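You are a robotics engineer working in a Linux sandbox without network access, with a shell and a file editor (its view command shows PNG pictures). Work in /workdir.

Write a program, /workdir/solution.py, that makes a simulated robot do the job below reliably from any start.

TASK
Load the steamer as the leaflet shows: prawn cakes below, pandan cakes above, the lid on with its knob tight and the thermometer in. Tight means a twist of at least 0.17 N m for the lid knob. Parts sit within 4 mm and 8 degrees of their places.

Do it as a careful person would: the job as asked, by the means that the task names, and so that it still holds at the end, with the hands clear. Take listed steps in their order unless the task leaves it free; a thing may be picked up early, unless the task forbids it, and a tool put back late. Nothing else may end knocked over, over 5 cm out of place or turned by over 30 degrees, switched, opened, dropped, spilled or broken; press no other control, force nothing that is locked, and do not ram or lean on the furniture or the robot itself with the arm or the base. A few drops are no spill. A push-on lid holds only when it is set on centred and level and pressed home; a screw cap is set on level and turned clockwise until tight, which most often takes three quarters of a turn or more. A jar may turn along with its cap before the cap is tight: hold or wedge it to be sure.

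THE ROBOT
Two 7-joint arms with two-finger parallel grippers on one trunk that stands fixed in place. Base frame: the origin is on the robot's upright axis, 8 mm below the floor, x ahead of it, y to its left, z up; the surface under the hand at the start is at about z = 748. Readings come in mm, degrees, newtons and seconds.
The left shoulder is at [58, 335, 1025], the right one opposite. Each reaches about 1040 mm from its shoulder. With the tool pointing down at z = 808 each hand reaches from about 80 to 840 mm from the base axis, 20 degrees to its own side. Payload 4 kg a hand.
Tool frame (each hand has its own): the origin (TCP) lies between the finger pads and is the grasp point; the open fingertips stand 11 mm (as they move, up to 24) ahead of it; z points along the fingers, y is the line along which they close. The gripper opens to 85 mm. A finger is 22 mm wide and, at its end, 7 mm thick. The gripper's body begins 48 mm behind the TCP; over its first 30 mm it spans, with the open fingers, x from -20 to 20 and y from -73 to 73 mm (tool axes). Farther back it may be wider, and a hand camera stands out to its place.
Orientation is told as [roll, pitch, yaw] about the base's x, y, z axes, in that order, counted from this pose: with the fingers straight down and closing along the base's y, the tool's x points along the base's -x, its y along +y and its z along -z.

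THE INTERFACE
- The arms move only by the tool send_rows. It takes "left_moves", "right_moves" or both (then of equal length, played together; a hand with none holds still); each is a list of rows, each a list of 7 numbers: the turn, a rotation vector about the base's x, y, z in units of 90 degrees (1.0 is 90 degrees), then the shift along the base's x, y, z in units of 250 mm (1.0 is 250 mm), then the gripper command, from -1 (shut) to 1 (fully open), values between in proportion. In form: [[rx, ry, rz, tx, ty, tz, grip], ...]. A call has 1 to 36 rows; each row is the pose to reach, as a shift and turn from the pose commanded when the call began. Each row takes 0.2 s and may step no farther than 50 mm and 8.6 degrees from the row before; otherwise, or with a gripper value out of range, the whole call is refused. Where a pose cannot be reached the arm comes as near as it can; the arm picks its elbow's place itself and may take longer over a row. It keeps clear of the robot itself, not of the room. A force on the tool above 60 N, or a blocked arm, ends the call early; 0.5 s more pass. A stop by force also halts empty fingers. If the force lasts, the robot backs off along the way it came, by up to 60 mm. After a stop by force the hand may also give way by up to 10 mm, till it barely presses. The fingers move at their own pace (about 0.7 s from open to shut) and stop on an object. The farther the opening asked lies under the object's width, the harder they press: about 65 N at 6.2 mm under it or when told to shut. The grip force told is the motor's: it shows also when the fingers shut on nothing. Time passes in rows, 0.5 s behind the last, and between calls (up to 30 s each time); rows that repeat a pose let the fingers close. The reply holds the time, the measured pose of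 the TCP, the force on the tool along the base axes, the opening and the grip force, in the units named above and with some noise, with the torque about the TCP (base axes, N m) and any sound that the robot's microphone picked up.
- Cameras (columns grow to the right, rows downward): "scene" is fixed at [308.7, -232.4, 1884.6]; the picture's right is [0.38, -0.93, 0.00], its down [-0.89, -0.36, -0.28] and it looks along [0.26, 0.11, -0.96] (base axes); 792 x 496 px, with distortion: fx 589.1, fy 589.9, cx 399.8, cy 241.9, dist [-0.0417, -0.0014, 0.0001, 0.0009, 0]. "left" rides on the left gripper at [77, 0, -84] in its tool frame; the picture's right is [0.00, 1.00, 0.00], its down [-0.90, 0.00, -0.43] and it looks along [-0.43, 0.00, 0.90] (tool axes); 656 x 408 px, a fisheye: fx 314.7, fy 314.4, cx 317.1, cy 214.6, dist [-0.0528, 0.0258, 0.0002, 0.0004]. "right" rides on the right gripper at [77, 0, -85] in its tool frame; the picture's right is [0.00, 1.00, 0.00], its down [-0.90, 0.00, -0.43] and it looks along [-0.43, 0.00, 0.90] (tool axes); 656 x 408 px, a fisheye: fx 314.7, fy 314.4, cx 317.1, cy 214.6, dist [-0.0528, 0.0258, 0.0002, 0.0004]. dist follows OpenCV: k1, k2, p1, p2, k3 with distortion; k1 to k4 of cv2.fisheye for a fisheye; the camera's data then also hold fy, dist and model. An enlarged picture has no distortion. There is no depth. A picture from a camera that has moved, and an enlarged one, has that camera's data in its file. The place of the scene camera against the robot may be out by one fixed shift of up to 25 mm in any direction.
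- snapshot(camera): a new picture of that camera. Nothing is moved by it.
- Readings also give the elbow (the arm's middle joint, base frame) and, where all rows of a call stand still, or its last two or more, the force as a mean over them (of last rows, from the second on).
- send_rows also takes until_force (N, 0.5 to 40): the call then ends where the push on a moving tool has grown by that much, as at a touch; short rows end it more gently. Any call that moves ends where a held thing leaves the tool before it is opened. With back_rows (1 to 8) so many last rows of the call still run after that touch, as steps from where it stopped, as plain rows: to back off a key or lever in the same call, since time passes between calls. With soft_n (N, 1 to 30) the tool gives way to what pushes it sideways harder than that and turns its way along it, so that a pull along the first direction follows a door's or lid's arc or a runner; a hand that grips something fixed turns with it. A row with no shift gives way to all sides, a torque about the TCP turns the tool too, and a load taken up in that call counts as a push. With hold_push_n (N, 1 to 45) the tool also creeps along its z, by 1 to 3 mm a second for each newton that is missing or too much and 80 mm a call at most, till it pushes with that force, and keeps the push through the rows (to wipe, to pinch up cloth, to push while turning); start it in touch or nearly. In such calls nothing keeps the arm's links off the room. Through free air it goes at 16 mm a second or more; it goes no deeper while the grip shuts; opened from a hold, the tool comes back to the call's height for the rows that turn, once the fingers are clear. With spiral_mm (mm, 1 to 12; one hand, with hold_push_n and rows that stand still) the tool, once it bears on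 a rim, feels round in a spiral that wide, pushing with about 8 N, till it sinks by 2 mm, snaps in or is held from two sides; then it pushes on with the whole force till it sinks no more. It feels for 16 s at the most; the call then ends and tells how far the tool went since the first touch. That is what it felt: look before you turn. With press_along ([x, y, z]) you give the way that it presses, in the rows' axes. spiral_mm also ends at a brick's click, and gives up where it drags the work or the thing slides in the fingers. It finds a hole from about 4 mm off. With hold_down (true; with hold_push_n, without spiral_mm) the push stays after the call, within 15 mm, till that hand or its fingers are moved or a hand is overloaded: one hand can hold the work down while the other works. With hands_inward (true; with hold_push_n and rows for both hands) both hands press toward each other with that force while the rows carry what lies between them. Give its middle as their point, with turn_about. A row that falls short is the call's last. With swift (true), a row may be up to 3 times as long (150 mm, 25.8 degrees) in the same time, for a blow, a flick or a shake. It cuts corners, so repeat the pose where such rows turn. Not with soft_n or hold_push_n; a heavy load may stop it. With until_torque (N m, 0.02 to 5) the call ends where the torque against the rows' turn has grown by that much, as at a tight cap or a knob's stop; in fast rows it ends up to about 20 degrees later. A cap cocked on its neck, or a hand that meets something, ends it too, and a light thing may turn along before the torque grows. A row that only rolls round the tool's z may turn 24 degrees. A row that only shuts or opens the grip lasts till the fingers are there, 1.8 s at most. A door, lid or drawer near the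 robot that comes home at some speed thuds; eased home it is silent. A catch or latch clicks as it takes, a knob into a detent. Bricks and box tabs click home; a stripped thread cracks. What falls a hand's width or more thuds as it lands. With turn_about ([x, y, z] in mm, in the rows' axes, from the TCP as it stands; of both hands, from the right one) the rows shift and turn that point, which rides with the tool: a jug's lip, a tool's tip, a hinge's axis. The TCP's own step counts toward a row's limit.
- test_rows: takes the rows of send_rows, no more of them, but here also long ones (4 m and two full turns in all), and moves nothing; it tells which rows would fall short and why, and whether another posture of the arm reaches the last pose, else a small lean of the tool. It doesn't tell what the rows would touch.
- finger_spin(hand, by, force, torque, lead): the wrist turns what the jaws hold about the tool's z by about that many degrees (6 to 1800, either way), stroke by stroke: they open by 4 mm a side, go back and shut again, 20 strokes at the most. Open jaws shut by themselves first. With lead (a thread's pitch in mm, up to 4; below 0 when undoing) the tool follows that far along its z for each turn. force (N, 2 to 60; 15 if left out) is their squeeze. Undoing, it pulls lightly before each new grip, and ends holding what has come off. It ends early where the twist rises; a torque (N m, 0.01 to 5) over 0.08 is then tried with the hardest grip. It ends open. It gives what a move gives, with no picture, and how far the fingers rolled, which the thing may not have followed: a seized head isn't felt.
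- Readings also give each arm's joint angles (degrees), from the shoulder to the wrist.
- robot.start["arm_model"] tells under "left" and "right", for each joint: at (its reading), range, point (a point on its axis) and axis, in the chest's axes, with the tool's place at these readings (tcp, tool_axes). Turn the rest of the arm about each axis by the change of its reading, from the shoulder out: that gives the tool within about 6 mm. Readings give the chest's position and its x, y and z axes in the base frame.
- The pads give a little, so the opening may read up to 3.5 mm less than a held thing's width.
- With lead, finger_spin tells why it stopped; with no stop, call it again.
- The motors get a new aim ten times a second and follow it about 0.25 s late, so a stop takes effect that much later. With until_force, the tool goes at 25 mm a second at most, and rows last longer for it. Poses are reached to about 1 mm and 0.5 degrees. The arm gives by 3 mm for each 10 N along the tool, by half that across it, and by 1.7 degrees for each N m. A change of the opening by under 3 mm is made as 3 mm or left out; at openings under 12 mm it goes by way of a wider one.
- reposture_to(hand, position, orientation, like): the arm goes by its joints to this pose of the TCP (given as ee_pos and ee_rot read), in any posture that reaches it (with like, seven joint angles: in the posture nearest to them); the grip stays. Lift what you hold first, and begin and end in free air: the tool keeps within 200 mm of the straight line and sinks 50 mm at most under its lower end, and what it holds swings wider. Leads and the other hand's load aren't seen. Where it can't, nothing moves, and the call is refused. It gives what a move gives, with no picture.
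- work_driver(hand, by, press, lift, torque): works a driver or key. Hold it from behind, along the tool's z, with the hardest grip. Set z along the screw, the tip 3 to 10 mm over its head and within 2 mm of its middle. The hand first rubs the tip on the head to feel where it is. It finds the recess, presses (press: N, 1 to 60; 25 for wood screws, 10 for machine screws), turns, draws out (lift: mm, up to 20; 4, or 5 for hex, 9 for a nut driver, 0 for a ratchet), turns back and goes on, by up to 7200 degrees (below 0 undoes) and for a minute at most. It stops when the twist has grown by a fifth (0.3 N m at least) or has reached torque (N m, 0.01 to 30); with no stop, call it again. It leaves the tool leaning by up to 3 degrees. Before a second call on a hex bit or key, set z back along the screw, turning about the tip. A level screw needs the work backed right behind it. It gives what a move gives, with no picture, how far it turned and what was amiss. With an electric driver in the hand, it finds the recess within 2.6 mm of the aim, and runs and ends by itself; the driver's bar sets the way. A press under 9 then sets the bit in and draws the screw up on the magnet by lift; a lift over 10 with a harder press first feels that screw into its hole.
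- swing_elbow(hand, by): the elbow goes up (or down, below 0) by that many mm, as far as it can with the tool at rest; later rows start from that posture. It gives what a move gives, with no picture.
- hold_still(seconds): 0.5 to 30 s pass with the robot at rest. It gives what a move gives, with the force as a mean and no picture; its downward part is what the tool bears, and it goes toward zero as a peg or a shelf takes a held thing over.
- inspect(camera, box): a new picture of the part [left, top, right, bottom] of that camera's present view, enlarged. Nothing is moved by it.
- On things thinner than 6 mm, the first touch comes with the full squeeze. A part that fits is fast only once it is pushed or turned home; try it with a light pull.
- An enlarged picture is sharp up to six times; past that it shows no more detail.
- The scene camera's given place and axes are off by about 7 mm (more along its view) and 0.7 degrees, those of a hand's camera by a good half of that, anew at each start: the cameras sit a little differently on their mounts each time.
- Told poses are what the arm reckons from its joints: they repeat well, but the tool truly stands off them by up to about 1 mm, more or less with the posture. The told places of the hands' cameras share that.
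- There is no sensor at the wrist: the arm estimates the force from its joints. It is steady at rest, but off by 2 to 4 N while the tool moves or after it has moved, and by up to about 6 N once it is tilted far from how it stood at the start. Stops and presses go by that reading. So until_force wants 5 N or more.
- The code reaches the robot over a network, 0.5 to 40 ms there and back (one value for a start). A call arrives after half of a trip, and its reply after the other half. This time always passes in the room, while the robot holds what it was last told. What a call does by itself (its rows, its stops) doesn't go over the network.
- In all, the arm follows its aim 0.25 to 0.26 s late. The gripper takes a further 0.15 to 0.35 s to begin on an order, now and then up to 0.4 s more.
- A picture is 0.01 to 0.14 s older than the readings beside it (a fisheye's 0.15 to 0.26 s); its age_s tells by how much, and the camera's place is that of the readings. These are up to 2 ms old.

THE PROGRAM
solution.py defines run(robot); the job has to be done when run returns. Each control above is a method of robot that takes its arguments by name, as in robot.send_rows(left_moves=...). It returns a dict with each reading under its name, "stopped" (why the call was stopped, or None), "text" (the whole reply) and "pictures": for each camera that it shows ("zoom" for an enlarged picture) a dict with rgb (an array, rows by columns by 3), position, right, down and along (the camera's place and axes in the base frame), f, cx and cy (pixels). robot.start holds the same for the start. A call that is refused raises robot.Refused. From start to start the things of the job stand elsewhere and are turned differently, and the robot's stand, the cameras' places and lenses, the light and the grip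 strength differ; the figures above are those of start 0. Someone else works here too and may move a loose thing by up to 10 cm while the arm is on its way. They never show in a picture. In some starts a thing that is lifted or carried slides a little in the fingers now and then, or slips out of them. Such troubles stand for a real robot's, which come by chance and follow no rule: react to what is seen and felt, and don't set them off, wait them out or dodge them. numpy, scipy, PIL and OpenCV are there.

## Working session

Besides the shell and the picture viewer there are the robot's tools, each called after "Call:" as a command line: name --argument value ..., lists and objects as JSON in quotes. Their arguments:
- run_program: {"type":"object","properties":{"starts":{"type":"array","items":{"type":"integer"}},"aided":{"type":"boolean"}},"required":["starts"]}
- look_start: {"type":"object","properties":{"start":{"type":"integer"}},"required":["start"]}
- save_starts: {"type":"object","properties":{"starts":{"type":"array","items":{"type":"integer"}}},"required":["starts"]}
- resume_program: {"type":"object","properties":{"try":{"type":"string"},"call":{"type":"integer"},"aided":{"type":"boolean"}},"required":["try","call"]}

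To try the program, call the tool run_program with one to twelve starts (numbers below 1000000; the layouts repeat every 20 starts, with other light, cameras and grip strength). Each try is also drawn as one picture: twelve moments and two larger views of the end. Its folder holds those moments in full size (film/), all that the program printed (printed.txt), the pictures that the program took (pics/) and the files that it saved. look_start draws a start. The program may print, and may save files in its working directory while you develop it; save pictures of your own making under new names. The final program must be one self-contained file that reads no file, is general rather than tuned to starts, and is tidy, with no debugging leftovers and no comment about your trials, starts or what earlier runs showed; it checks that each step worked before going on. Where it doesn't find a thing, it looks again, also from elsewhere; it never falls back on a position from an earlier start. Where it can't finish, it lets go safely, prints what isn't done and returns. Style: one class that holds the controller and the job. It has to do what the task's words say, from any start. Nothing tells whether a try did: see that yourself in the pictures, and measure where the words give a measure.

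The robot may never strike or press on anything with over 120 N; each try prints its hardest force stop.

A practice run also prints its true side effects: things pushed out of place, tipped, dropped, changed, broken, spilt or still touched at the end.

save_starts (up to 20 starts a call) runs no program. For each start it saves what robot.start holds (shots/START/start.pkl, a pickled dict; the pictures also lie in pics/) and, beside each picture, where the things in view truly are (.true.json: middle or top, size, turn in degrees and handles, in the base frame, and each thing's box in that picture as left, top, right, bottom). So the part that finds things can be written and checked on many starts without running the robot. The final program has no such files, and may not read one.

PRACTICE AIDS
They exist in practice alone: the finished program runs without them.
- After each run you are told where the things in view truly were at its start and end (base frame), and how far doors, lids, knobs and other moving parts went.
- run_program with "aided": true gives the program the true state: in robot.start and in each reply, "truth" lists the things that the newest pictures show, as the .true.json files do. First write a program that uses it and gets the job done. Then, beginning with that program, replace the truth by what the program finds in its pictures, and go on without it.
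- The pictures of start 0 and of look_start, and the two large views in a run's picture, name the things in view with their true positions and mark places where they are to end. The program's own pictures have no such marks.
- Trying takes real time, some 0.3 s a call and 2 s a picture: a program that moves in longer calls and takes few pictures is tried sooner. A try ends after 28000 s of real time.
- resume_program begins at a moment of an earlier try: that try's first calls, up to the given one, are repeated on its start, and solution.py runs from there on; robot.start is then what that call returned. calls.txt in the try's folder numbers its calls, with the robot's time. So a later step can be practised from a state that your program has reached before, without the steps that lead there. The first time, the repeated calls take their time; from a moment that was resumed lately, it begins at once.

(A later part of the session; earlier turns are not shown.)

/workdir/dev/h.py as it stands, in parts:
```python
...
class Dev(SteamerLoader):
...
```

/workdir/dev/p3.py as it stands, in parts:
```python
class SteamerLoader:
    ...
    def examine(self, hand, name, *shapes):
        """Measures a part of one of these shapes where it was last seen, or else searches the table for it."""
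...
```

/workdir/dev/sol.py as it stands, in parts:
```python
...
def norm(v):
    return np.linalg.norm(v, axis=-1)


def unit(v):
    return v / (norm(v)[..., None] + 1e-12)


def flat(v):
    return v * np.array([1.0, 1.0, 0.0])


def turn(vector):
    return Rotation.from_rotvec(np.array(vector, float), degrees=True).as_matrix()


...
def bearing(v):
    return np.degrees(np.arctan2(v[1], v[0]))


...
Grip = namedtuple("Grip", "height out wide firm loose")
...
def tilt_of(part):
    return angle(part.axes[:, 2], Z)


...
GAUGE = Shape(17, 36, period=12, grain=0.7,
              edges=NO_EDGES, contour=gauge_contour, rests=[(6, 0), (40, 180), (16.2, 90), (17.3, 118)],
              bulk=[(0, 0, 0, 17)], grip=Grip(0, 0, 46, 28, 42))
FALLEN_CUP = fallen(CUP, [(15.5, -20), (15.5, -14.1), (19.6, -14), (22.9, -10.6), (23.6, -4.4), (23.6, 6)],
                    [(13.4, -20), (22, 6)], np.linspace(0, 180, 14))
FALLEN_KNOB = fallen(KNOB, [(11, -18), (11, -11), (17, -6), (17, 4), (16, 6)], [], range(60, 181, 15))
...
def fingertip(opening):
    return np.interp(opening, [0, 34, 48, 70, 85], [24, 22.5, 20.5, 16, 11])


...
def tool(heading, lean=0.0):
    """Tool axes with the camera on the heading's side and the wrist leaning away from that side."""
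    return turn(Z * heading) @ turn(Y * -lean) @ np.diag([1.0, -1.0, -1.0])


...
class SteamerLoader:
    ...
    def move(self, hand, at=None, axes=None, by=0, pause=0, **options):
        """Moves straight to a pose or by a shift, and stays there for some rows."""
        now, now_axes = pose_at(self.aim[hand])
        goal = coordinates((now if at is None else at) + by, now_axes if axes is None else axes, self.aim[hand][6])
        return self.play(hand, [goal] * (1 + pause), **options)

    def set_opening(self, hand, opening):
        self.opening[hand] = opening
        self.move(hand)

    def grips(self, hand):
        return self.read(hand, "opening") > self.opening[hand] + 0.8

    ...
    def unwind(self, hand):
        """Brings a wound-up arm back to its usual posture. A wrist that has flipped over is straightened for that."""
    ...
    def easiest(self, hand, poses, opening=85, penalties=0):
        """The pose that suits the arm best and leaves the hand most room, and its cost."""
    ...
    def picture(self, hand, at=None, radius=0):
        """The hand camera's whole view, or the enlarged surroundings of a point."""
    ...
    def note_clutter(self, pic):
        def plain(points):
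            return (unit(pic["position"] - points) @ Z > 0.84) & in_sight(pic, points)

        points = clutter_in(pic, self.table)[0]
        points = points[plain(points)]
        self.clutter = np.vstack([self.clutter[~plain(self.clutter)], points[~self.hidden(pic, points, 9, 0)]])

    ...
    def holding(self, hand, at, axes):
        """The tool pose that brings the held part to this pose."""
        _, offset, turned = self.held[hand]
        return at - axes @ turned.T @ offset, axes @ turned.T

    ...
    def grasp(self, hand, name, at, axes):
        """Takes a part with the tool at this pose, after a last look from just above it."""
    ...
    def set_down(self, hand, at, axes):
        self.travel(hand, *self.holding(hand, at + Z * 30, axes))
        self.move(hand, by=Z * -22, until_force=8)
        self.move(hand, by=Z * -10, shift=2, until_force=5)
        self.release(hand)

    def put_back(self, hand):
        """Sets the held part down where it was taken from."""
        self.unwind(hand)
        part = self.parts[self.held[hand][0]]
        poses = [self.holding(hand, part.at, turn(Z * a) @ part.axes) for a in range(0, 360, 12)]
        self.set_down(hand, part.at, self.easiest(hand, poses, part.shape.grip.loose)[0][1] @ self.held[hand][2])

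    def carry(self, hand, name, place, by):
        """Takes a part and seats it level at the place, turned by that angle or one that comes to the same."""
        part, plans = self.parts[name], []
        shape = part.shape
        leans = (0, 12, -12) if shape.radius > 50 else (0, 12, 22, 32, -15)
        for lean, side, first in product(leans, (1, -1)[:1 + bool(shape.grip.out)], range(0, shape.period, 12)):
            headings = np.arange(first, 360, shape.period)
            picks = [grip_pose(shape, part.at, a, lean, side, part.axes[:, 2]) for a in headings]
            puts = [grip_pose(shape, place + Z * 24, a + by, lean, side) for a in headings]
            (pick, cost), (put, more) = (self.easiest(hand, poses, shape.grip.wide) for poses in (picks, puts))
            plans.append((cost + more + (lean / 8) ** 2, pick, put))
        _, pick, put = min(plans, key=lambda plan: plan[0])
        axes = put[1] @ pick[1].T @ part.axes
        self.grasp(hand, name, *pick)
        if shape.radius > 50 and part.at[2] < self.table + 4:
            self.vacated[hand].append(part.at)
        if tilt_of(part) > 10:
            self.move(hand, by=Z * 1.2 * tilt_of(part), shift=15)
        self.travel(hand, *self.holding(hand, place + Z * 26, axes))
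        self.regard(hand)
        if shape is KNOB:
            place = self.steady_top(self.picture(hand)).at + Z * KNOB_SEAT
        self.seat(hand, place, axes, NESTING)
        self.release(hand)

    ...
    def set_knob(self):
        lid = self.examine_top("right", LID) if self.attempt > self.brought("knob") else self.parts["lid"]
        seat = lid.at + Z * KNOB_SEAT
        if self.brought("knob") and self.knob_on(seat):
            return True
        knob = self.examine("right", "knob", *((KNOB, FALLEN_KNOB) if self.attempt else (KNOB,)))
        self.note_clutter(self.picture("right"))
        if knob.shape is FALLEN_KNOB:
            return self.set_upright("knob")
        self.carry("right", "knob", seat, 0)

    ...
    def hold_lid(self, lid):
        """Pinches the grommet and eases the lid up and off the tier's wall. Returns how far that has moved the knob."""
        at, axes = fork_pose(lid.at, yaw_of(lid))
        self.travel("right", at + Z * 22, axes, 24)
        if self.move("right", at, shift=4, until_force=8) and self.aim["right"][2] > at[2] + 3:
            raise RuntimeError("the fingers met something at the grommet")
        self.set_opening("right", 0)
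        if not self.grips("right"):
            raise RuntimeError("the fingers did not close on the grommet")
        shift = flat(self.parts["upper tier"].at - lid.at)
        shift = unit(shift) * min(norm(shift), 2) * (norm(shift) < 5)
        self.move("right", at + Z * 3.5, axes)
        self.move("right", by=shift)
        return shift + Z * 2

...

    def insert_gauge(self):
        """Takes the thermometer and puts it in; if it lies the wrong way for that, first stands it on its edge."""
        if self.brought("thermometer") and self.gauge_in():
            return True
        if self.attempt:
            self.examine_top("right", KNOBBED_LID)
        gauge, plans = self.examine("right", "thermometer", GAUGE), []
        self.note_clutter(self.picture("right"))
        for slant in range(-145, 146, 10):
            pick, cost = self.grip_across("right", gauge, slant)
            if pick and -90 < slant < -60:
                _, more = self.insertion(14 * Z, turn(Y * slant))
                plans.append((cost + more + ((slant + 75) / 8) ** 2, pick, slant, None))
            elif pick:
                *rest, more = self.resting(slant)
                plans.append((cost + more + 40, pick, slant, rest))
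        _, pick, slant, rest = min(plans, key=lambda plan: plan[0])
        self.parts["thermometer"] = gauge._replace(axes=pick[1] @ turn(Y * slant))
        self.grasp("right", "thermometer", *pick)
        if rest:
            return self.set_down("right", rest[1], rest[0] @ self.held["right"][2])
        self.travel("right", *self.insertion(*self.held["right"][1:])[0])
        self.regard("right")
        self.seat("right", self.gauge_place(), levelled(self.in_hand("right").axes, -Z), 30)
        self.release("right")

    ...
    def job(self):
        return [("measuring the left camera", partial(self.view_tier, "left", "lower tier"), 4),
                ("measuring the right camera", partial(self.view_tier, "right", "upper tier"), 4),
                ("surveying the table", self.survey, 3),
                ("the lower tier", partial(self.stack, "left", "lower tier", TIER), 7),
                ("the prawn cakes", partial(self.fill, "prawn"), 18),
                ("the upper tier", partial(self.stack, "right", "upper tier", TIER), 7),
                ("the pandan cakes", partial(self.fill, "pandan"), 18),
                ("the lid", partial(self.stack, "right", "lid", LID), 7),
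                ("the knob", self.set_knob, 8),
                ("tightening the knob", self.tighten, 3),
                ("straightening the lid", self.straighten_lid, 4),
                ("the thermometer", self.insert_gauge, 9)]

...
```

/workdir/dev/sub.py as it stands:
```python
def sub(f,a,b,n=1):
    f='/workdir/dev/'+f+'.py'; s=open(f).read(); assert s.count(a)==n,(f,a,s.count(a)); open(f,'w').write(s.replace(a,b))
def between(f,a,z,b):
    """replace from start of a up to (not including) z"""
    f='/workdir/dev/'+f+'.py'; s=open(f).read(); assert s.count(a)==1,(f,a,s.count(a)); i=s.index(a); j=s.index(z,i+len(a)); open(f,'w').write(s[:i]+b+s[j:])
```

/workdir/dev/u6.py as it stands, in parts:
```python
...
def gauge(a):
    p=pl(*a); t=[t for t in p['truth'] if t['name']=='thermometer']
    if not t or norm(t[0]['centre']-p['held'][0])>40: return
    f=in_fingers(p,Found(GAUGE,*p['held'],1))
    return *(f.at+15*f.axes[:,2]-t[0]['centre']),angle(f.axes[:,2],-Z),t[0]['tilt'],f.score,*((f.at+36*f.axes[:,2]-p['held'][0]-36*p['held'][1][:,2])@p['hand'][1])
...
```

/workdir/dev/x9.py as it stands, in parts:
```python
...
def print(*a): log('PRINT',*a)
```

```bash
cd /workdir/dev; cat mk.sh; cat sub.py; cat h.py; grep -n "def fingertip" -A4 p2.py; ls -la p?.py
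```

```text
#!/bin/bash
# usage: mk.sh [LAST] [statefile]   or   mk.sh final
cd /workdir
cat dev/p1.py dev/p2.py dev/p3.py > dev/sol.py
if [ "$1" = final ]; then cp dev/sol.py solution.py; else
cat dev/sol.py dev/h.py > solution.py
echo "LAST=${1:-99}" >> solution.py
if [ -n "$2" ]; then echo "RESUME='$(base64 -w0 $2)'" >> solution.py; python3 -c "import pickle;print('call',pickle.load(open('$2','rb'))[0])"; fi
fi
python3 -m py_compile solution.py && wc -l dev/sol.py
def sub(f,a,b,n=1):
    f='/workdir/dev/'+f+'.py'; s=open(f).read(); assert s.count(a)==n,(f,a,s.count(a)); open(f,'w').write(s.replace(a,b))
def between(f,a,z,b):
    """replace from start of a up to (not including) z"""
    f='/workdir/dev/'+f+'.py'; s=open(f).read(); assert s.count(a)==1,(f,a,s.count(a)); i=s.index(a); j=s.index(z,i+len(a)); open(f,'w').write(s[:i]+b+s[j:])


# ======== development harness
import sys, time, pickle, traceback
np.set_printoptions(precision=1,suppress=True,linewidth=220)
T0=time.time(); LOG=open('log.txt','w',1); _print=print; S={'n':0,'truth':None,'me':None,'calls':0}
def log(*a): _print('%4.0f %5.0f #%d'%(time.time()-T0,S['me'].readings['time_s'] if S['me'] else 0,S['calls']),*a,file=LOG)
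def print(*a): log('PRINT',*a); _print(*a)
NAMES={id(POT):'steamer pot',id(TIER):'steamer tier',id(CUP):'cake',id(LID):'steamer lid',id(KNOBBED_LID):'steamer lid',id(KNOB):'lid knob',id(GAUGE):'thermometer',id(FALLEN_CUP):' cake',id(FALLEN_KNOB):' knob',id(LEAFLET):'leaflet'}
def versus(f):
    n=NAMES.get(id(f.shape),'?'); c=f.at+f.axes[:,2]*(15 if f.shape is GAUGE else f.shape.height/2+3*(f.shape.height<0))
    L=[t for t in S['truth'] or [] if t['name'].endswith(n)]
    s='%s %s yaw %.1f tilt %.1f score %.2f'%(n,f.at,bearing(f.axes[:,0]),angle(f.axes[:,2],-Z if f.shape is GAUGE else Z),f.score)
    if L:
        t=min(L,key=lambda t:norm(c-t['centre'])); s+=' ERR %s yaw %.1f ttilt %d'%(c-t['centre'],wrap(bearing(f.axes[:,0])-t['yaw'],f.shape.period) if f.shape.period>12 else 0,t['tilt'])
    return s
def wrapf(name):
    g=globals()[name]
    def w(*a,**k):
        r=g(*a,**k); c=sys._getframe(1).f_code.co_name
        if c not in('locate','<listcomp>') or name=='locate': log('   ',name,c,versus(r))
        return r
    globals()[name]=w
wrapf('fit'); wrapf('locate')
class Counted:
    def __init__(s,r): s.r=r; s.start=r.start; s.Refused=r.Refused
    def __getattr__(s,k):
        def f(**kw): S['calls']+=1; return getattr(s.r,k)(**kw)
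        return f
class Dev(SteamerLoader):
    def play(s,h,stops,*a,**k):
        f=sys._getframe(1); c=f.f_code.co_name+'<'+f.f_back.f_code.co_name
        try: return super().play(h,stops,*a,**k)
        finally:
            r=s.readings; ex=[l[:160] for l in r['text'].split('\n') if not l.startswith(('stops so','left_','right_','chest','time_s','left joints','right joints','stopped'))]
            e=coordinates(*s.pose(h),stops[-1][6])-stops[-1]
            log(h[0],c,s.pose(h)[0],'h%.0f l%.0f'%(s.aim[h][6],norm(s.aim[h][3:6])),'e',e[:3],'%.1f'%norm(e[3:]),'F',s.read(h,'contact_force'),'M%.2f'%s.read(h,'moment')[2],'o',r[h+'_opening'],r[h+'_gripper_force'],'j',np.round(r[h+'_joint angles']).astype(int),(r['stopped'] or '')[:110],ex or '',*(['GIVE',(s.pose('right')[0]-s.aim['right'][:3])[:2],s.read('right','contact_force')[0],'S%.0f'%s.screwed] if 'round_knob' in c else []))
    def picture(s,h,*a):
        p=super().picture(h,*a); S['n']+=1; c=sys._getframe(1).f_code.co_name
        q={k:v for k,v in p.items() if k!='rgb'}; q['png']=cv2.imencode('.png',p['rgb'])[1]; q['truth']=S['truth']; q['table']=s.table; q['held']=s.in_hand(h)[1:3] if h in s.held else None; q['top']=s.parts[s.top][1:3] if s.top in s.parts else None
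        pickle.dump(q,open('p%03d.pkl'%S['n'],'wb')); log('PIC',S['n'],h,c); return p
    def state(s):
        d={k:v for k,v in s.__dict__.items() if k not in('robot','readings','tier_views')}
        d['parts']={n:(NAMES[id(p.shape)],*p[1:]) for n,p in s.parts.items()}; d['lens']={h:{k:v for k,v in s.robot.start['pictures'][h].items() if k!='rgb'} for h in SIDE}; return d
    def persist(s,step,tries):
        S['step']=S.get('step',-1)+1; pickle.dump((S['calls'],S['step'],s.state()),open('state%d.pkl'%S['step'],'wb'))
        log('STEP',S['step'],getattr(step,'func',step).__name__); r=super().persist(step,tries)
        if S['step']==2:
            log('table',s.table,s.mount,'clutter',len(s.clutter))
            for n,p in s.parts.items(): log('   ',n,p.at,'%.2f'%p.score)
        return r
    def job(s): return super().job()[S.get('step',-1)+1:LAST]
    def let_go(s,h):
        if sys.exc_info()[1]: log('TRACE',[f.name for f in traceback.extract_tb(sys.exc_info()[2])],sys.exc_info()[1])
        return super().let_go(h)
LAST=99; RESUME=None
def run(robot):
    r=Counted(robot)
    for k in('snapshot','inspect'):
        def f(k=k,**kw):
            S['calls']+=1; x=getattr(robot,k)(**kw); S['truth']=x.get('truth'); return x
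        setattr(r,k,f)
    me=S['me']=Dev(r)
    if RESUME:
        import base64; R=pickle.loads(base64.b64decode(RESUME))
        S['calls'],step,d=R if isinstance(R,tuple) else R[min(R,key=lambda t:abs(t-robot.start['time_s']))]
        S['step']=step-1; sh={NAMES[id(x)]:x for x in(POT,TIER,CUP,KNOBBED_LID,LID,KNOB,GAUGE,LEAFLET)}
        r.start=dict(r.start,pictures={h:dict(v,rgb=np.zeros((408,656,3),np.uint8)) for h,v in d.pop('lens').items()})
        d['parts']={n:Found(sh[p[0]],*p[1:]) for n,p in d['parts'].items()}; me.__dict__.update(d)
        if 'last' in d: globals()['LAST']=d['last']
        if 'slipped' in d: h=d['slipped']; me.parts[me.handled]=me.parts[me.handled]._replace(at=me.pose(h)[0]-Z*35); me.let_go(h)
    try: me.run()
    except Exception: log(traceback.format_exc()); raise
    log('END cpu',time.process_time())
-rw-r--r-- 1 agent agent 18580 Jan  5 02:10 p1.py
-rw-r--r-- 1 agent agent 14728 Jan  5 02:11 p2.py
-rw-r--r-- 1 agent agent 48809 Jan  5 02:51 p3.py
```

```bash
cd /workdir/dev; export OMP_NUM_THREADS=1; for k in 1 2 3; do cp p$k.py p${k}_v8.py; done; grep -n "fingertip" p1.py p2.py | head -4; cat > ed.py <<'E'
from sub import *
sub('p1','''              bulk=[(0, 0, 0, 17)], grip=Grip(0, 0, 46, 28, 42))
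''','''              bulk=[(0, 0, 0, 17)], grip=Grip(0, 0, 46, 28, 42))
STEM_GRIP = Grip(20, 0, 12, 0, 14)
''')
between('p3','    def put_back(self, hand):','    def carry(','''    def put_back(self, hand, spots=()):
        """Sets the held part down the way it lay: at one of these spots, or else where it was taken from."""
        self.unwind(hand)
        name, offset, turned = self.held[hand]
        part = self.parts[name]
        poses = [self.holding(hand, part.at + flat(spot - part.at), turn(Z * a) @ part.axes)
                 for spot in spots or [part.at] for a in range(0, 360, 12)]
        (at, axes), _ = self.easiest(hand, poses, part.shape.grip.loose)
        self.set_down(hand, at + axes @ offset, axes @ turned)

''')
sub('p3','''        self.set_opening("right", 0)
        if not self.grips("right"):
            raise RuntimeError("the fingers did not close on the grommet")
        shift = flat(self.parts["upper tier"].at - lid.at)
        shift = unit(shift) * min(norm(shift), 2) * (norm(shift) < 5)
        self.move("right", at + Z * 3.5, axes)
        self.move("right", by=shift)
''','''        for opening in (19, 14.5):                # a hard pinch would shake the cakes while the lid rests on their tier
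            self.set_opening("right", opening)
        self.move("right", at + Z * 3.5, axes)
        self.set_opening("right", 0)
        if not self.grips("right"):
            raise RuntimeError("the fingers did not close on the grommet")
        shift = flat(self.parts["upper tier"].at - lid.at)
        shift = unit(shift) * min(norm(shift), 2) * (norm(shift) < 5)
        self.move("right", by=shift)
''')
sub('p3','''    def insert_gauge(self):''','''    def free_gauge(self, gauge):
        """Takes the lying thermometer by its stem, away from whatever stands against its dial."""
        stem = gauge.axes[:, 2]
        tips = gauge.at + STEM_GRIP.height * (stem - stem[2] * unit(flat(stem))) - Z * 5
        poses = [(tips + Z * fingertip(0), tool(bearing(stem) + a)) for a in (0, 180)]
        self.parts["thermometer"] = gauge._replace(shape=GAUGE._replace(grip=STEM_GRIP))
        self.grasp("right", "thermometer", *self.easiest("right", poses, STEM_GRIP.wide)[0])
        self.put_back("right", self.vacated["right"])

    def insert_gauge(self):''')
sub('p3','''        self.note_clutter(self.picture("right"))
        for slant in range(-145''','''        self.note_clutter(self.picture("right"))
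        if len(self.failed_grips) % 2 and 75 < tilt_of(gauge) < 125:
            return self.free_gauge(gauge)
        for slant in range(-145''')
sub('p3','self.insert_gauge, 9)','self.insert_gauge, 11)')
E
python3 ed.py; ./mk.sh; awk 'length>120' sol.py; python3 - <<'E'
from sol import *
print([fingertip(o) for o in (0,4,12,14,28,34,46)])
E
```

```text
p1.py:72:# Where the fingertips take a part (height, distance from its axis), and the openings to come, hold and let go with.
p1.py:245:        finger = (abs(abs(y) - opening / 2 - 7) < 8.5) & (z < fingertip(opening) + 2)
p1.py:250:def fingertip(opening):
p2.py:265:    tip, half = fingertip(opening), opening / 2
1592 dev/sol.py
[np.float64(24.0), np.float64(23.823529411764707), np.float64(23.470588235294116), np.float64(23.38235294117647), np.float64(22.764705882352942), np.float64(22.5), np.float64(20.785714285714285)]
```

```bash
cd /workdir/dev; export OMP_NUM_THREADS=1; grep -c free_gauge p3.py; sed -i "s/NAMES\[id(p.shape)\]/NAMES.get(id(p.shape),'thermometer')/" h.py; cat > x10.py <<'E'

_job=Dev.job
Dev.job=lambda s:[j for j in _job(s) if 'cakes' not in j[0]]
_ins=Dev.insert_gauge
def insert_gauge(s):
    if s.attempt==0:
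        g=s.examine('right','thermometer',GAUGE)
        if tilt_of(g)>100: s.failed_grips.append((0*Z,UPRIGHT))
    return _ins(s)
Dev.insert_gauge=insert_gauge
E
./mk.sh; cat x10.py >> ../solution.py; python3 -m py_compile ../solution.py
```

```text
2
1592 dev/sol.py
```

Call:
run_program --starts '[507,207,8,228,7,227,247,237,213,203]' --aided true

```text
start 507: the program ran to its end; ended at 631 s after 315 calls; force stops 0; side effects: none; picture: runs/074_start507/film.png
truly, at the start (base frame, mm): steamer pot middle [551.0, -3.0, 782.0], turned -94.0 degrees; steamer tier middle [703.0, 250.0, 767.0], turned -104.0 degrees; prawn rice cake middle [451.0, 358.0, 757.0], turned -83.0 degrees; prawn rice cake middle [464.0, 465.0, 757.0], turned 136.0 degrees; prawn rice cake middle [548.0, 364.0, 757.0], turned -103.0 degrees; prawn rice cake middle [560.0, 436.0, 757.0], turned -107.0 degrees; prawn rice cake middle [768.0, 409.0, 757.0], turned 23.0 degrees; steamer tier middle [666.0, -235.0, 767.0], turned -96.0 degrees; pandan rice cake middle [440.0, 251.0, 757.0], turned -170.0 degrees; pandan rice cake middle [486.0, 147.0, 757.0], turned 63.0 degrees; pandan rice cake middle [519.0, 274.0, 757.0], turned 101.0 degrees; pandan rice cake middle [471.0, -148.0, 757.0], turned -152.0 degrees; pandan rice cake middle [495.0, -251.0, 757.0], turned -178.0 degrees; steamer lid middle [473.0, -402.0, 770.0], turned -97.0 degrees; thermometer middle [649.0, -403.0, 761.0], turned -144.0 degrees; lid knob middle [808.0, -356.0, 756.0], turned 64.0 degrees
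truly, at the end (base frame, mm): steamer pot middle [551.0, -3.0, 782.0], turned -94.0 degrees; steamer tier middle [550.0, -3.0, 835.0], turned -166.0 degrees; prawn rice cake middle [451.0, 358.0, 757.0], turned -83.0 degrees; prawn rice cake middle [464.0, 465.0, 757.0], turned 136.0 degrees; prawn rice cake middle [548.0, 364.0, 757.0], turned -103.0 degrees; prawn rice cake middle [560.0, 436.0, 757.0], turned -107.0 degrees; prawn rice cake middle [768.0, 409.0, 757.0], turned 23.0 degrees; steamer tier middle [552.0, -4.0, 873.0], turned -95.0 degrees; pandan rice cake middle [440.0, 251.0, 757.0], turned -170.0 degrees; pandan rice cake middle [486.0, 147.0, 757.0], turned 63.0 degrees; pandan rice cake middle [519.0, 274.0, 757.0], turned 101.0 degrees; pandan rice cake middle [471.0, -148.0, 757.0], turned -152.0 degrees; pandan rice cake middle [495.0, -251.0, 757.0], turned -178.0 degrees; steamer lid middle [551.0, -4.0, 914.0], turned -95.0 degrees; thermometer middle [546.0, -59.0, 914.0], turned 92.0 degrees; lid knob middle [551.0, -4.0, 940.0], turned 100.0 degrees
Setback: the fingers met something at the thermometer
The steamer is loaded.

start 207: the program ran to its end; ended at 690 s after 331 calls; force stops 0; side effects: none; picture: runs/074_start207/film.png
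truly, at the start (base frame, mm): steamer pot middle [551.0, -3.0, 782.0], turned -94.0 degrees; steamer tier middle [703.0, 250.0, 767.0], turned -104.0 degrees; prawn rice cake middle [451.0, 358.0, 757.0], turned -83.0 degrees; prawn rice cake middle [464.0, 465.0, 757.0], turned 136.0 degrees; prawn rice cake middle [548.0, 364.0, 757.0], turned -103.0 degrees; prawn rice cake middle [560.0, 436.0, 757.0], turned -107.0 degrees; prawn rice cake middle [768.0, 409.0, 757.0], turned 23.0 degrees; steamer tier middle [666.0, -235.0, 767.0], turned -96.0 degrees; pandan rice cake middle [440.0, 251.0, 757.0], turned -170.0 degrees; pandan rice cake middle [486.0, 147.0, 757.0], turned 63.0 degrees; pandan rice cake middle [519.0, 274.0, 757.0], turned 101.0 degrees; pandan rice cake middle [471.0, -148.0, 757.0], turned -152.0 degrees; pandan rice cake middle [495.0, -251.0, 757.0], turned -178.0 degrees; steamer lid middle [473.0, -402.0, 770.0], turned -97.0 degrees; thermometer middle [656.0, -397.0, 761.0], turned -143.0 degrees; lid knob middle [808.0, -356.0, 756.0], turned 64.0 degrees
truly, at the end (base frame, mm): steamer pot middle [551.0, -3.0, 782.0], turned -94.0 degrees; steamer tier middle [550.0, -3.0, 835.0], turned -167.0 degrees; prawn rice cake middle [451.0, 358.0, 757.0], turned -83.0 degrees; prawn rice cake middle [464.0, 465.0, 757.0], turned 136.0 degrees; prawn rice cake middle [548.0, 364.0, 757.0], turned -103.0 degrees; prawn rice cake middle [560.0, 436.0, 757.0], turned -107.0 degrees; prawn rice cake middle [768.0, 409.0, 757.0], turned 23.0 degrees; steamer tier middle [551.0, -4.0, 873.0], turned -95.0 degrees; pandan rice cake middle [440.0, 251.0, 757.0], turned -170.0 degrees; pandan rice cake middle [486.0, 147.0, 757.0], turned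 63.0 degrees; pandan rice cake middle [519.0, 274.0, 757.0], turned 101.0 degrees; pandan rice cake middle [471.0, -148.0, 757.0], turned -152.0 degrees; pandan rice cake middle [495.0, -251.0, 757.0], turned -178.0 degrees; steamer lid middle [551.0, -4.0, 914.0], turned -96.0 degrees; thermometer middle [544.0, -59.0, 914.0], turned 57.0 degrees; lid knob middle [551.0, -4.0, 940.0], turned 97.0 degrees
Setback: the fingers met something at the thermometer
The steamer is loaded.

start 8: the program ran to its end; ended at 611 s after 301 calls; force stops 0; side effects: none; picture: runs/074_start8/film.png
truly, at the start (base frame, mm): steamer pot middle [526.0, -107.0, 778.0], turned -92.0 degrees; steamer tier middle [650.0, 151.0, 763.0], turned -107.0 degrees; prawn rice cake middle [409.0, 288.0, 753.0], turned -92.0 degrees; prawn rice cake middle [389.0, 50.0, 753.0], turned 114.0 degrees; prawn rice cake middle [469.0, 217.0, 753.0], turned -80.0 degrees; prawn rice cake middle [551.0, 364.0, 753.0], turned 41.0 degrees; prawn rice cake middle [385.0, 219.0, 753.0], turned 22.0 degrees; steamer tier middle [605.0, -335.0, 763.0], turned -92.0 degrees; pandan rice cake middle [470.0, 58.0, 753.0], turned -103.0 degrees; pandan rice cake middle [398.0, 360.0, 753.0], turned 63.0 degrees; pandan rice cake middle [485.0, 128.0, 753.0], turned -104.0 degrees; pandan rice cake middle [346.0, -148.0, 753.0], turned 22.0 degrees; pandan rice cake middle [461.0, -279.0, 753.0], turned -27.0 degrees; steamer lid middle [455.0, -579.0, 766.0], turned -103.0 degrees; thermometer middle [624.0, -499.0, 756.0], turned 150.0 degrees; lid knob middle [372.0, -373.0, 752.0], turned -36.0 degrees
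truly, at the end (base frame, mm): steamer pot middle [526.0, -107.0, 778.0], turned -92.0 degrees; steamer tier middle [526.0, -106.0, 831.0], turned -165.0 degrees; prawn rice cake middle [409.0, 288.0, 753.0], turned -92.0 degrees; prawn rice cake middle [389.0, 50.0, 753.0], turned 114.0 degrees; prawn rice cake middle [469.0, 217.0, 753.0], turned -80.0 degrees; prawn rice cake middle [551.0, 364.0, 753.0], turned 41.0 degrees; prawn rice cake middle [385.0, 219.0, 753.0], turned 22.0 degrees; steamer tier middle [526.0, -107.0, 869.0], turned -93.0 degrees; pandan rice cake middle [470.0, 58.0, 753.0], turned -103.0 degrees; pandan rice cake middle [398.0, 360.0, 753.0], turned 63.0 degrees; pandan rice cake middle [485.0, 128.0, 753.0], turned -104.0 degrees; pandan rice cake middle [346.0, -148.0, 753.0], turned 22.0 degrees; pandan rice cake middle [461.0, -279.0, 753.0], turned -27.0 degrees; steamer lid middle [525.0, -105.0, 910.0], turned -94.0 degrees; thermometer middle [521.0, -161.0, 910.0], turned 72.0 degrees; lid knob middle [525.0, -105.0, 936.0], turned -26.0 degrees
Setback: the fingers met something at the thermometer
The steamer is loaded.

start 228: the program ran to its end; ended at 1028 s after 443 calls; force stops 0; side effects: none; picture: runs/074_start228/film.png
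truly, at the start (base frame, mm): steamer pot middle [526.0, -107.0, 778.0], turned -92.0 degrees; steamer tier middle [650.0, 151.0, 763.0], turned -107.0 degrees; prawn rice cake middle [409.0, 288.0, 753.0], turned -92.0 degrees; prawn rice cake middle [389.0, 50.0, 753.0], turned 114.0 degrees; prawn rice cake middle [469.0, 217.0, 753.0], turned -80.0 degrees; prawn rice cake middle [551.0, 364.0, 753.0], turned 41.0 degrees; prawn rice cake middle [385.0, 219.0, 753.0], turned 22.0 degrees; steamer tier middle [605.0, -335.0, 763.0], turned -92.0 degrees; pandan rice cake middle [470.0, 58.0, 753.0], turned -103.0 degrees; pandan rice cake middle [398.0, 360.0, 753.0], turned 63.0 degrees; pandan rice cake middle [485.0, 128.0, 753.0], turned -104.0 degrees; pandan rice cake middle [346.0, -148.0, 753.0], turned 22.0 degrees; pandan rice cake middle [461.0, -279.0, 753.0], turned -27.0 degrees; steamer lid middle [455.0, -579.0, 766.0], turned -103.0 degrees; thermometer middle [632.0, -504.0, 756.0], turned 151.0 degrees; lid knob middle [372.0, -373.0, 752.0], turned -36.0 degrees
truly, at the end (base frame, mm): steamer pot middle [526.0, -107.0, 778.0], turned -92.0 degrees; steamer tier middle [525.0, -108.0, 831.0], turned -162.0 degrees; prawn rice cake middle [409.0, 288.0, 753.0], turned -92.0 degrees; prawn rice cake middle [389.0, 50.0, 753.0], turned 114.0 degrees; prawn rice cake middle [469.0, 217.0, 753.0], turned -80.0 degrees; prawn rice cake middle [551.0, 364.0, 753.0], turned 41.0 degrees; prawn rice cake middle [385.0, 219.0, 753.0], turned 22.0 degrees; steamer tier middle [525.0, -107.0, 869.0], turned -89.0 degrees; pandan rice cake middle [470.0, 58.0, 753.0], turned -103.0 degrees; pandan rice cake middle [398.0, 360.0, 753.0], turned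 63.0 degrees; pandan rice cake middle [485.0, 128.0, 753.0], turned -104.0 degrees; pandan rice cake middle [346.0, -148.0, 753.0], turned 22.0 degrees; pandan rice cake middle [461.0, -279.0, 753.0], turned -27.0 degrees; steamer lid middle [526.0, -108.0, 910.0], turned -94.0 degrees; thermometer middle [632.0, -504.0, 756.0], turned 151.0 degrees; lid knob middle [526.0, -108.0, 936.0], turned 3.0 degrees
Setback: the thermometer is not where it was
Setback: the thermometer is not where it was
Setback: the thermometer is not where it was
Setback: the thermometer is not where it was
Setback: the thermometer is not where it was
Setback: the thermometer is not where it was
Setback: the thermometer is not where it was
Setback: the thermometer is not where it was
Setback: the thermometer is not where it was
Setback: the thermometer is not where it was
Setback: the thermometer is not where it was
Not done: the thermometer

start 7: the program ran to its end; ended at 591 s after 292 calls; force stops 0; side effects: none; picture: runs/074_start7/film.png
truly, at the start (base frame, mm): steamer pot middle [551.0, -3.0, 782.0], turned -94.0 degrees; steamer tier middle [703.0, 250.0, 767.0], turned -104.0 degrees; prawn rice cake middle [451.0, 358.0, 757.0], turned -83.0 degrees; prawn rice cake middle [464.0, 465.0, 757.0], turned 136.0 degrees; prawn rice cake middle [548.0, 364.0, 757.0], turned -103.0 degrees; prawn rice cake middle [560.0, 436.0, 757.0], turned -107.0 degrees; prawn rice cake middle [768.0, 409.0, 757.0], turned 23.0 degrees; steamer tier middle [666.0, -235.0, 767.0], turned -96.0 degrees; pandan rice cake middle [440.0, 251.0, 757.0], turned -170.0 degrees; pandan rice cake middle [486.0, 147.0, 757.0], turned 63.0 degrees; pandan rice cake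 middle [519.0, 274.0, 757.0], turned 101.0 degrees; pandan rice cake middle [471.0, -148.0, 757.0], turned -152.0 degrees; pandan rice cake middle [495.0, -251.0, 757.0], turned -178.0 degrees; steamer lid middle [473.0, -402.0, 770.0], turned -97.0 degrees; thermometer middle [687.0, -421.0, 765.0], turned -177.0 degrees; lid knob middle [808.0, -356.0, 756.0], turned 64.0 degrees
truly, at the end (base frame, mm): steamer pot middle [551.0, -3.0, 782.0], turned -94.0 degrees; steamer tier middle [550.0, -3.0, 835.0], turned -167.0 degrees; prawn rice cake middle [451.0, 358.0, 757.0], turned -83.0 degrees; prawn rice cake middle [464.0, 465.0, 757.0], turned 136.0 degrees; prawn rice cake middle [548.0, 364.0, 757.0], turned -103.0 degrees; prawn rice cake middle [560.0, 436.0, 757.0], turned -107.0 degrees; prawn rice cake middle [768.0, 409.0, 757.0], turned 23.0 degrees; steamer tier middle [550.0, -4.0, 873.0], turned -95.0 degrees; pandan rice cake middle [440.0, 251.0, 757.0], turned -170.0 degrees; pandan rice cake middle [486.0, 147.0, 757.0], turned 63.0 degrees; pandan rice cake middle [519.0, 274.0, 757.0], turned 101.0 degrees; pandan rice cake middle [471.0, -148.0, 757.0], turned -152.0 degrees; pandan rice cake middle [495.0, -251.0, 757.0], turned -178.0 degrees; steamer lid middle [550.0, -4.0, 914.0], turned -95.0 degrees; thermometer middle [546.0, -60.0, 914.0], turned -15.0 degrees; lid knob middle [550.0, -4.0, 940.0], turned 110.0 degrees
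Setback: the fingers met something at the thermometer
The steamer is loaded.

start 227: the program ran to its end; ended at 640 s after 322 calls; force stops 0; side effects: none; picture: runs/074_start227/film.png
truly, at the start (base frame, mm): steamer pot middle [551.0, -3.0, 782.0], turned -94.0 degrees; steamer tier middle [703.0, 250.0, 767.0], turned -104.0 degrees; prawn rice cake middle [451.0, 358.0, 757.0], turned -83.0 degrees; prawn rice cake middle [464.0, 465.0, 757.0], turned 136.0 degrees; prawn rice cake middle [548.0, 364.0, 757.0], turned -103.0 degrees; prawn rice cake middle [560.0, 436.0, 757.0], turned -107.0 degrees; prawn rice cake middle [768.0, 409.0, 757.0], turned 23.0 degrees; steamer tier middle [666.0, -235.0, 767.0], turned -96.0 degrees; pandan rice cake middle [440.0, 251.0, 757.0], turned -170.0 degrees; pandan rice cake middle [486.0, 147.0, 757.0], turned 63.0 degrees; pandan rice cake middle [519.0, 274.0, 757.0], turned 101.0 degrees; pandan rice cake middle [471.0, -148.0, 757.0], turned -152.0 degrees; pandan rice cake middle [495.0, -251.0, 757.0], turned -178.0 degrees; steamer lid middle [473.0, -402.0, 770.0], turned -97.0 degrees; thermometer middle [673.0, -411.0, 765.0], turned 171.0 degrees; lid knob middle [808.0, -356.0, 756.0], turned 64.0 degrees
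truly, at the end (base frame, mm): steamer pot middle [551.0, -3.0, 782.0], turned -94.0 degrees; steamer tier middle [551.0, -3.0, 835.0], turned -167.0 degrees; prawn rice cake middle [451.0, 358.0, 757.0], turned -83.0 degrees; prawn rice cake middle [464.0, 465.0, 757.0], turned 136.0 degrees; prawn rice cake middle [548.0, 364.0, 757.0], turned -103.0 degrees; prawn rice cake middle [560.0, 436.0, 757.0], turned -107.0 degrees; prawn rice cake middle [768.0, 409.0, 757.0], turned 23.0 degrees; steamer tier middle [552.0, -2.0, 873.0], turned -94.0 degrees; pandan rice cake middle [440.0, 251.0, 757.0], turned -170.0 degrees; pandan rice cake middle [486.0, 147.0, 757.0], turned 63.0 degrees; pandan rice cake middle [519.0, 274.0, 757.0], turned 101.0 degrees; pandan rice cake middle [471.0, -148.0, 757.0], turned -152.0 degrees; pandan rice cake middle [495.0, -251.0, 757.0], turned -178.0 degrees; steamer lid middle [551.0, -2.0, 914.0], turned -95.0 degrees; thermometer middle [546.0, -57.0, 914.0], turned 15.0 degrees; lid knob middle [551.0, -2.0, 940.0], turned 97.0 degrees
The steamer is loaded.

start 247: the program ran to its end; ended at 567 s after 287 calls; force stops 0; side effects: none; picture: runs/074_start247/film.png
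truly, at the start (base frame, mm): steamer pot middle [551.0, -3.0, 782.0], turned -94.0 degrees; steamer tier middle [703.0, 250.0, 767.0], turned -104.0 degrees; prawn rice cake middle [451.0, 358.0, 757.0], turned -83.0 degrees; prawn rice cake middle [464.0, 465.0, 757.0], turned 136.0 degrees; prawn rice cake middle [548.0, 364.0, 757.0], turned -103.0 degrees; prawn rice cake middle [560.0, 436.0, 757.0], turned -107.0 degrees; prawn rice cake middle [768.0, 409.0, 757.0], turned 23.0 degrees; steamer tier middle [666.0, -235.0, 767.0], turned -96.0 degrees; pandan rice cake middle [440.0, 251.0, 757.0], turned -170.0 degrees; pandan rice cake middle [486.0, 147.0, 757.0], turned 63.0 degrees; pandan rice cake middle [519.0, 274.0, 757.0], turned 101.0 degrees; pandan rice cake middle [471.0, -148.0, 757.0], turned -152.0 degrees; pandan rice cake middle [495.0, -251.0, 757.0], turned -178.0 degrees; steamer lid middle [473.0, -402.0, 770.0], turned -97.0 degrees; thermometer middle [649.0, -387.0, 755.0], turned -121.0 degrees; lid knob middle [808.0, -356.0, 756.0], turned 64.0 degrees
truly, at the end (base frame, mm): steamer pot middle [551.0, -3.0, 782.0], turned -94.0 degrees; steamer tier middle [550.0, -4.0, 835.0], turned -166.0 degrees; prawn rice cake middle [451.0, 358.0, 757.0], turned -83.0 degrees; prawn rice cake middle [464.0, 465.0, 757.0], turned 136.0 degrees; prawn rice cake middle [548.0, 364.0, 757.0], turned -103.0 degrees; prawn rice cake middle [560.0, 436.0, 757.0], turned -107.0 degrees; prawn rice cake middle [768.0, 409.0, 757.0], turned 23.0 degrees; steamer tier middle [551.0, -4.0, 873.0], turned -94.0 degrees; pandan rice cake middle [440.0, 251.0, 757.0], turned -170.0 degrees; pandan rice cake middle [486.0, 147.0, 757.0], turned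 63.0 degrees; pandan rice cake middle [519.0, 274.0, 757.0], turned 101.0 degrees; pandan rice cake middle [471.0, -148.0, 757.0], turned -152.0 degrees; pandan rice cake middle [495.0, -251.0, 757.0], turned -178.0 degrees; steamer lid middle [551.0, -3.0, 914.0], turned -94.0 degrees; thermometer middle [547.0, -58.0, 914.0], turned 63.0 degrees; lid knob middle [551.0, -3.0, 940.0], turned 118.0 degrees
The steamer is loaded.

start 237: the program ran to its end; ended at 619 s after 308 calls; force stops 0; side effects: none; picture: runs/074_start237/film.png
truly, at the start (base frame, mm): steamer pot middle [563.0, -46.0, 774.0], turned -86.0 degrees; steamer tier middle [581.0, 193.0, 759.0], turned -86.0 degrees; prawn rice cake middle [367.0, 431.0, 749.0], turned -75.0 degrees; prawn rice cake middle [507.0, 418.0, 749.0], turned 66.0 degrees; prawn rice cake middle [613.0, 439.0, 749.0], turned 23.0 degrees; prawn rice cake middle [735.0, 374.0, 749.0], turned 105.0 degrees; prawn rice cake middle [529.0, 339.0, 749.0], turned -96.0 degrees; steamer tier middle [659.0, -269.0, 759.0], turned -87.0 degrees; pandan rice cake middle [425.0, 197.0, 749.0], turned -79.0 degrees; pandan rice cake middle [405.0, 99.0, 749.0], turned 63.0 degrees; pandan rice cake middle [429.0, 280.0, 749.0], turned 147.0 degrees; pandan rice cake middle [435.0, -199.0, 749.0], turned 33.0 degrees; pandan rice cake middle [516.0, -305.0, 749.0], turned -94.0 degrees; steamer lid middle [490.0, -453.0, 762.0], turned -85.0 degrees; thermometer middle [690.0, -558.0, 746.0], turned 92.0 degrees; lid knob middle [753.0, -395.0, 748.0], turned 101.0 degrees
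truly, at the end (base frame, mm): steamer pot middle [563.0, -46.0, 774.0], turned -86.0 degrees; steamer tier middle [563.0, -47.0, 827.0], turned -86.0 degrees; prawn rice cake middle [367.0, 431.0, 749.0], turned -75.0 degrees; prawn rice cake middle [507.0, 418.0, 749.0], turned 66.0 degrees; prawn rice cake middle [613.0, 439.0, 749.0], turned 23.0 degrees; prawn rice cake middle [735.0, 374.0, 749.0], turned 105.0 degrees; prawn rice cake middle [529.0, 339.0, 749.0], turned -96.0 degrees; steamer tier middle [564.0, -46.0, 865.0], turned -87.0 degrees; pandan rice cake middle [425.0, 197.0, 749.0], turned -79.0 degrees; pandan rice cake middle [405.0, 99.0, 749.0], turned 63.0 degrees; pandan rice cake middle [429.0, 280.0, 749.0], turned 147.0 degrees; pandan rice cake middle [435.0, -199.0, 749.0], turned 33.0 degrees; pandan rice cake middle [516.0, -305.0, 749.0], turned -94.0 degrees; steamer lid middle [562.0, -46.0, 906.0], turned -89.0 degrees; thermometer middle [563.0, -102.0, 906.0], turned 63.0 degrees; lid knob middle [562.0, -46.0, 932.0], turned 123.0 degrees
The steamer is loaded.

start 213: the program ran to its end; ended at 564 s after 278 calls; force stops 0; side effects: none; picture: runs/074_start213/film.png
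truly, at the start (base frame, mm): steamer pot middle [540.0, 27.0, 782.0], turned -94.0 degrees; steamer tier middle [573.0, 263.0, 767.0], turned -84.0 degrees; prawn rice cake middle [596.0, 505.0, 757.0], turned 6.0 degrees; prawn rice cake middle [596.0, 415.0, 757.0], turned 60.0 degrees; prawn rice cake middle [449.0, 498.0, 757.0], turned -19.0 degrees; prawn rice cake middle [355.0, 463.0, 757.0], turned -120.0 degrees; prawn rice cake middle [462.0, 420.0, 757.0], turned -157.0 degrees; steamer tier middle [616.0, -196.0, 767.0], turned -86.0 degrees; pandan rice cake middle [359.0, 263.0, 757.0], turned -74.0 degrees; pandan rice cake middle [355.0, 183.0, 757.0], turned 87.0 degrees; pandan rice cake middle [373.0, 361.0, 757.0], turned -77.0 degrees; pandan rice cake middle [449.0, -135.0, 757.0], turned -93.0 degrees; pandan rice cake middle [469.0, -212.0, 757.0], turned -106.0 degrees; steamer lid middle [492.0, -401.0, 770.0], turned -77.0 degrees; thermometer middle [883.0, -375.0, 765.0], turned -129.0 degrees; lid knob middle [675.0, -326.0, 756.0], turned -27.0 degrees
truly, at the end (base frame, mm): steamer pot middle [540.0, 27.0, 782.0], turned -94.0 degrees; steamer tier middle [539.0, 29.0, 835.0], turned -94.0 degrees; prawn rice cake middle [596.0, 505.0, 757.0], turned 6.0 degrees; prawn rice cake middle [596.0, 415.0, 757.0], turned 60.0 degrees; prawn rice cake middle [449.0, 498.0, 757.0], turned -19.0 degrees; prawn rice cake middle [355.0, 463.0, 757.0], turned -120.0 degrees; prawn rice cake middle [462.0, 420.0, 757.0], turned -157.0 degrees; steamer tier middle [541.0, 28.0, 873.0], turned -22.0 degrees; pandan rice cake middle [359.0, 263.0, 757.0], turned -74.0 degrees; pandan rice cake middle [355.0, 183.0, 757.0], turned 87.0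 degrees; pandan rice cake middle [373.0, 361.0, 757.0], turned -77.0 degrees; pandan rice cake middle [449.0, -135.0, 757.0], turned -93.0 degrees; pandan rice cake middle [469.0, -212.0, 757.0], turned -106.0 degrees; steamer lid middle [541.0, 28.0, 914.0], turned -95.0 degrees; thermometer middle [536.0, -28.0, 914.0], turned -165.0 degrees; lid knob middle [541.0, 28.0, 940.0], turned -25.0 degrees
The steamer is loaded.

start 203: the program ran to its end; ended at 422 s after 201 calls; force stops 0; side effects: none; picture: runs/074_start203/film.png
truly, at the start (base frame, mm): steamer pot middle [469.0, -3.0, 775.0], turned -87.0 degrees; steamer tier middle [538.0, 226.0, 760.0], turned -90.0 degrees; prawn rice cake middle [514.0, 403.0, 750.0], turned 6.0 degrees; prawn rice cake middle [380.0, 198.0, 750.0], turned 169.0 degrees; prawn rice cake middle [376.0, 477.0, 750.0], turned -29.0 degrees; prawn rice cake middle [341.0, 374.0, 750.0], turned 132.0 degrees; prawn rice cake middle [589.0, 377.0, 750.0], turned 4.0 degrees; steamer tier middle [538.0, -240.0, 760.0], turned -92.0 degrees; pandan rice cake middle [432.0, 383.0, 750.0], turned 56.0 degrees; pandan rice cake middle [291.0, 151.0, 750.0], turned 0.0 degrees; pandan rice cake middle [357.0, 279.0, 750.0], turned -161.0 degrees; pandan rice cake middle [336.0, -176.0, 750.0], turned 165.0 degrees; pandan rice cake middle [389.0, -251.0, 750.0], turned 0.0 degrees; steamer lid middle [380.0, -391.0, 763.0], turned -92.0 degrees; thermometer middle [418.0, -580.0, 747.0], turned 104.0 degrees; lid knob middle [713.0, -335.0, 749.0], turned -74.0 degrees
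truly, at the end (base frame, mm): steamer pot middle [469.0, -3.0, 775.0], turned -87.0 degrees; steamer tier middle [468.0, -1.0, 828.0], turned -88.0 degrees; prawn rice cake middle [514.0, 403.0, 750.0], turned 6.0 degrees; prawn rice cake middle [380.0, 198.0, 750.0], turned 169.0 degrees; prawn rice cake middle [376.0, 477.0, 750.0], turned -29.0 degrees; prawn rice cake middle [341.0, 374.0, 750.0], turned 132.0 degrees; prawn rice cake middle [589.0, 377.0, 750.0], turned 4.0 degrees; steamer tier middle [469.0, -1.0, 866.0], turned -88.0 degrees; pandan rice cake middle [432.0, 383.0, 750.0], turned 56.0 degrees; pandan rice cake middle [291.0, 151.0, 750.0], turned 0.0 degrees; pandan rice cake middle [357.0, 279.0, 750.0], turned -161.0 degrees; pandan rice cake middle [336.0, -176.0, 750.0], turned 165.0 degrees; pandan rice cake middle [389.0, -251.0, 750.0], turned 0.0 degrees; steamer lid middle [469.0, -2.0, 907.0], turned -76.0 degrees; thermometer middle [418.0, -580.0, 747.0], turned 104.0 degrees; lid knob middle [713.0, -335.0, 749.0], turned -74.0 degrees
Not done: the lid, the knob, tightening the knob, straightening the lid, the thermometer
```

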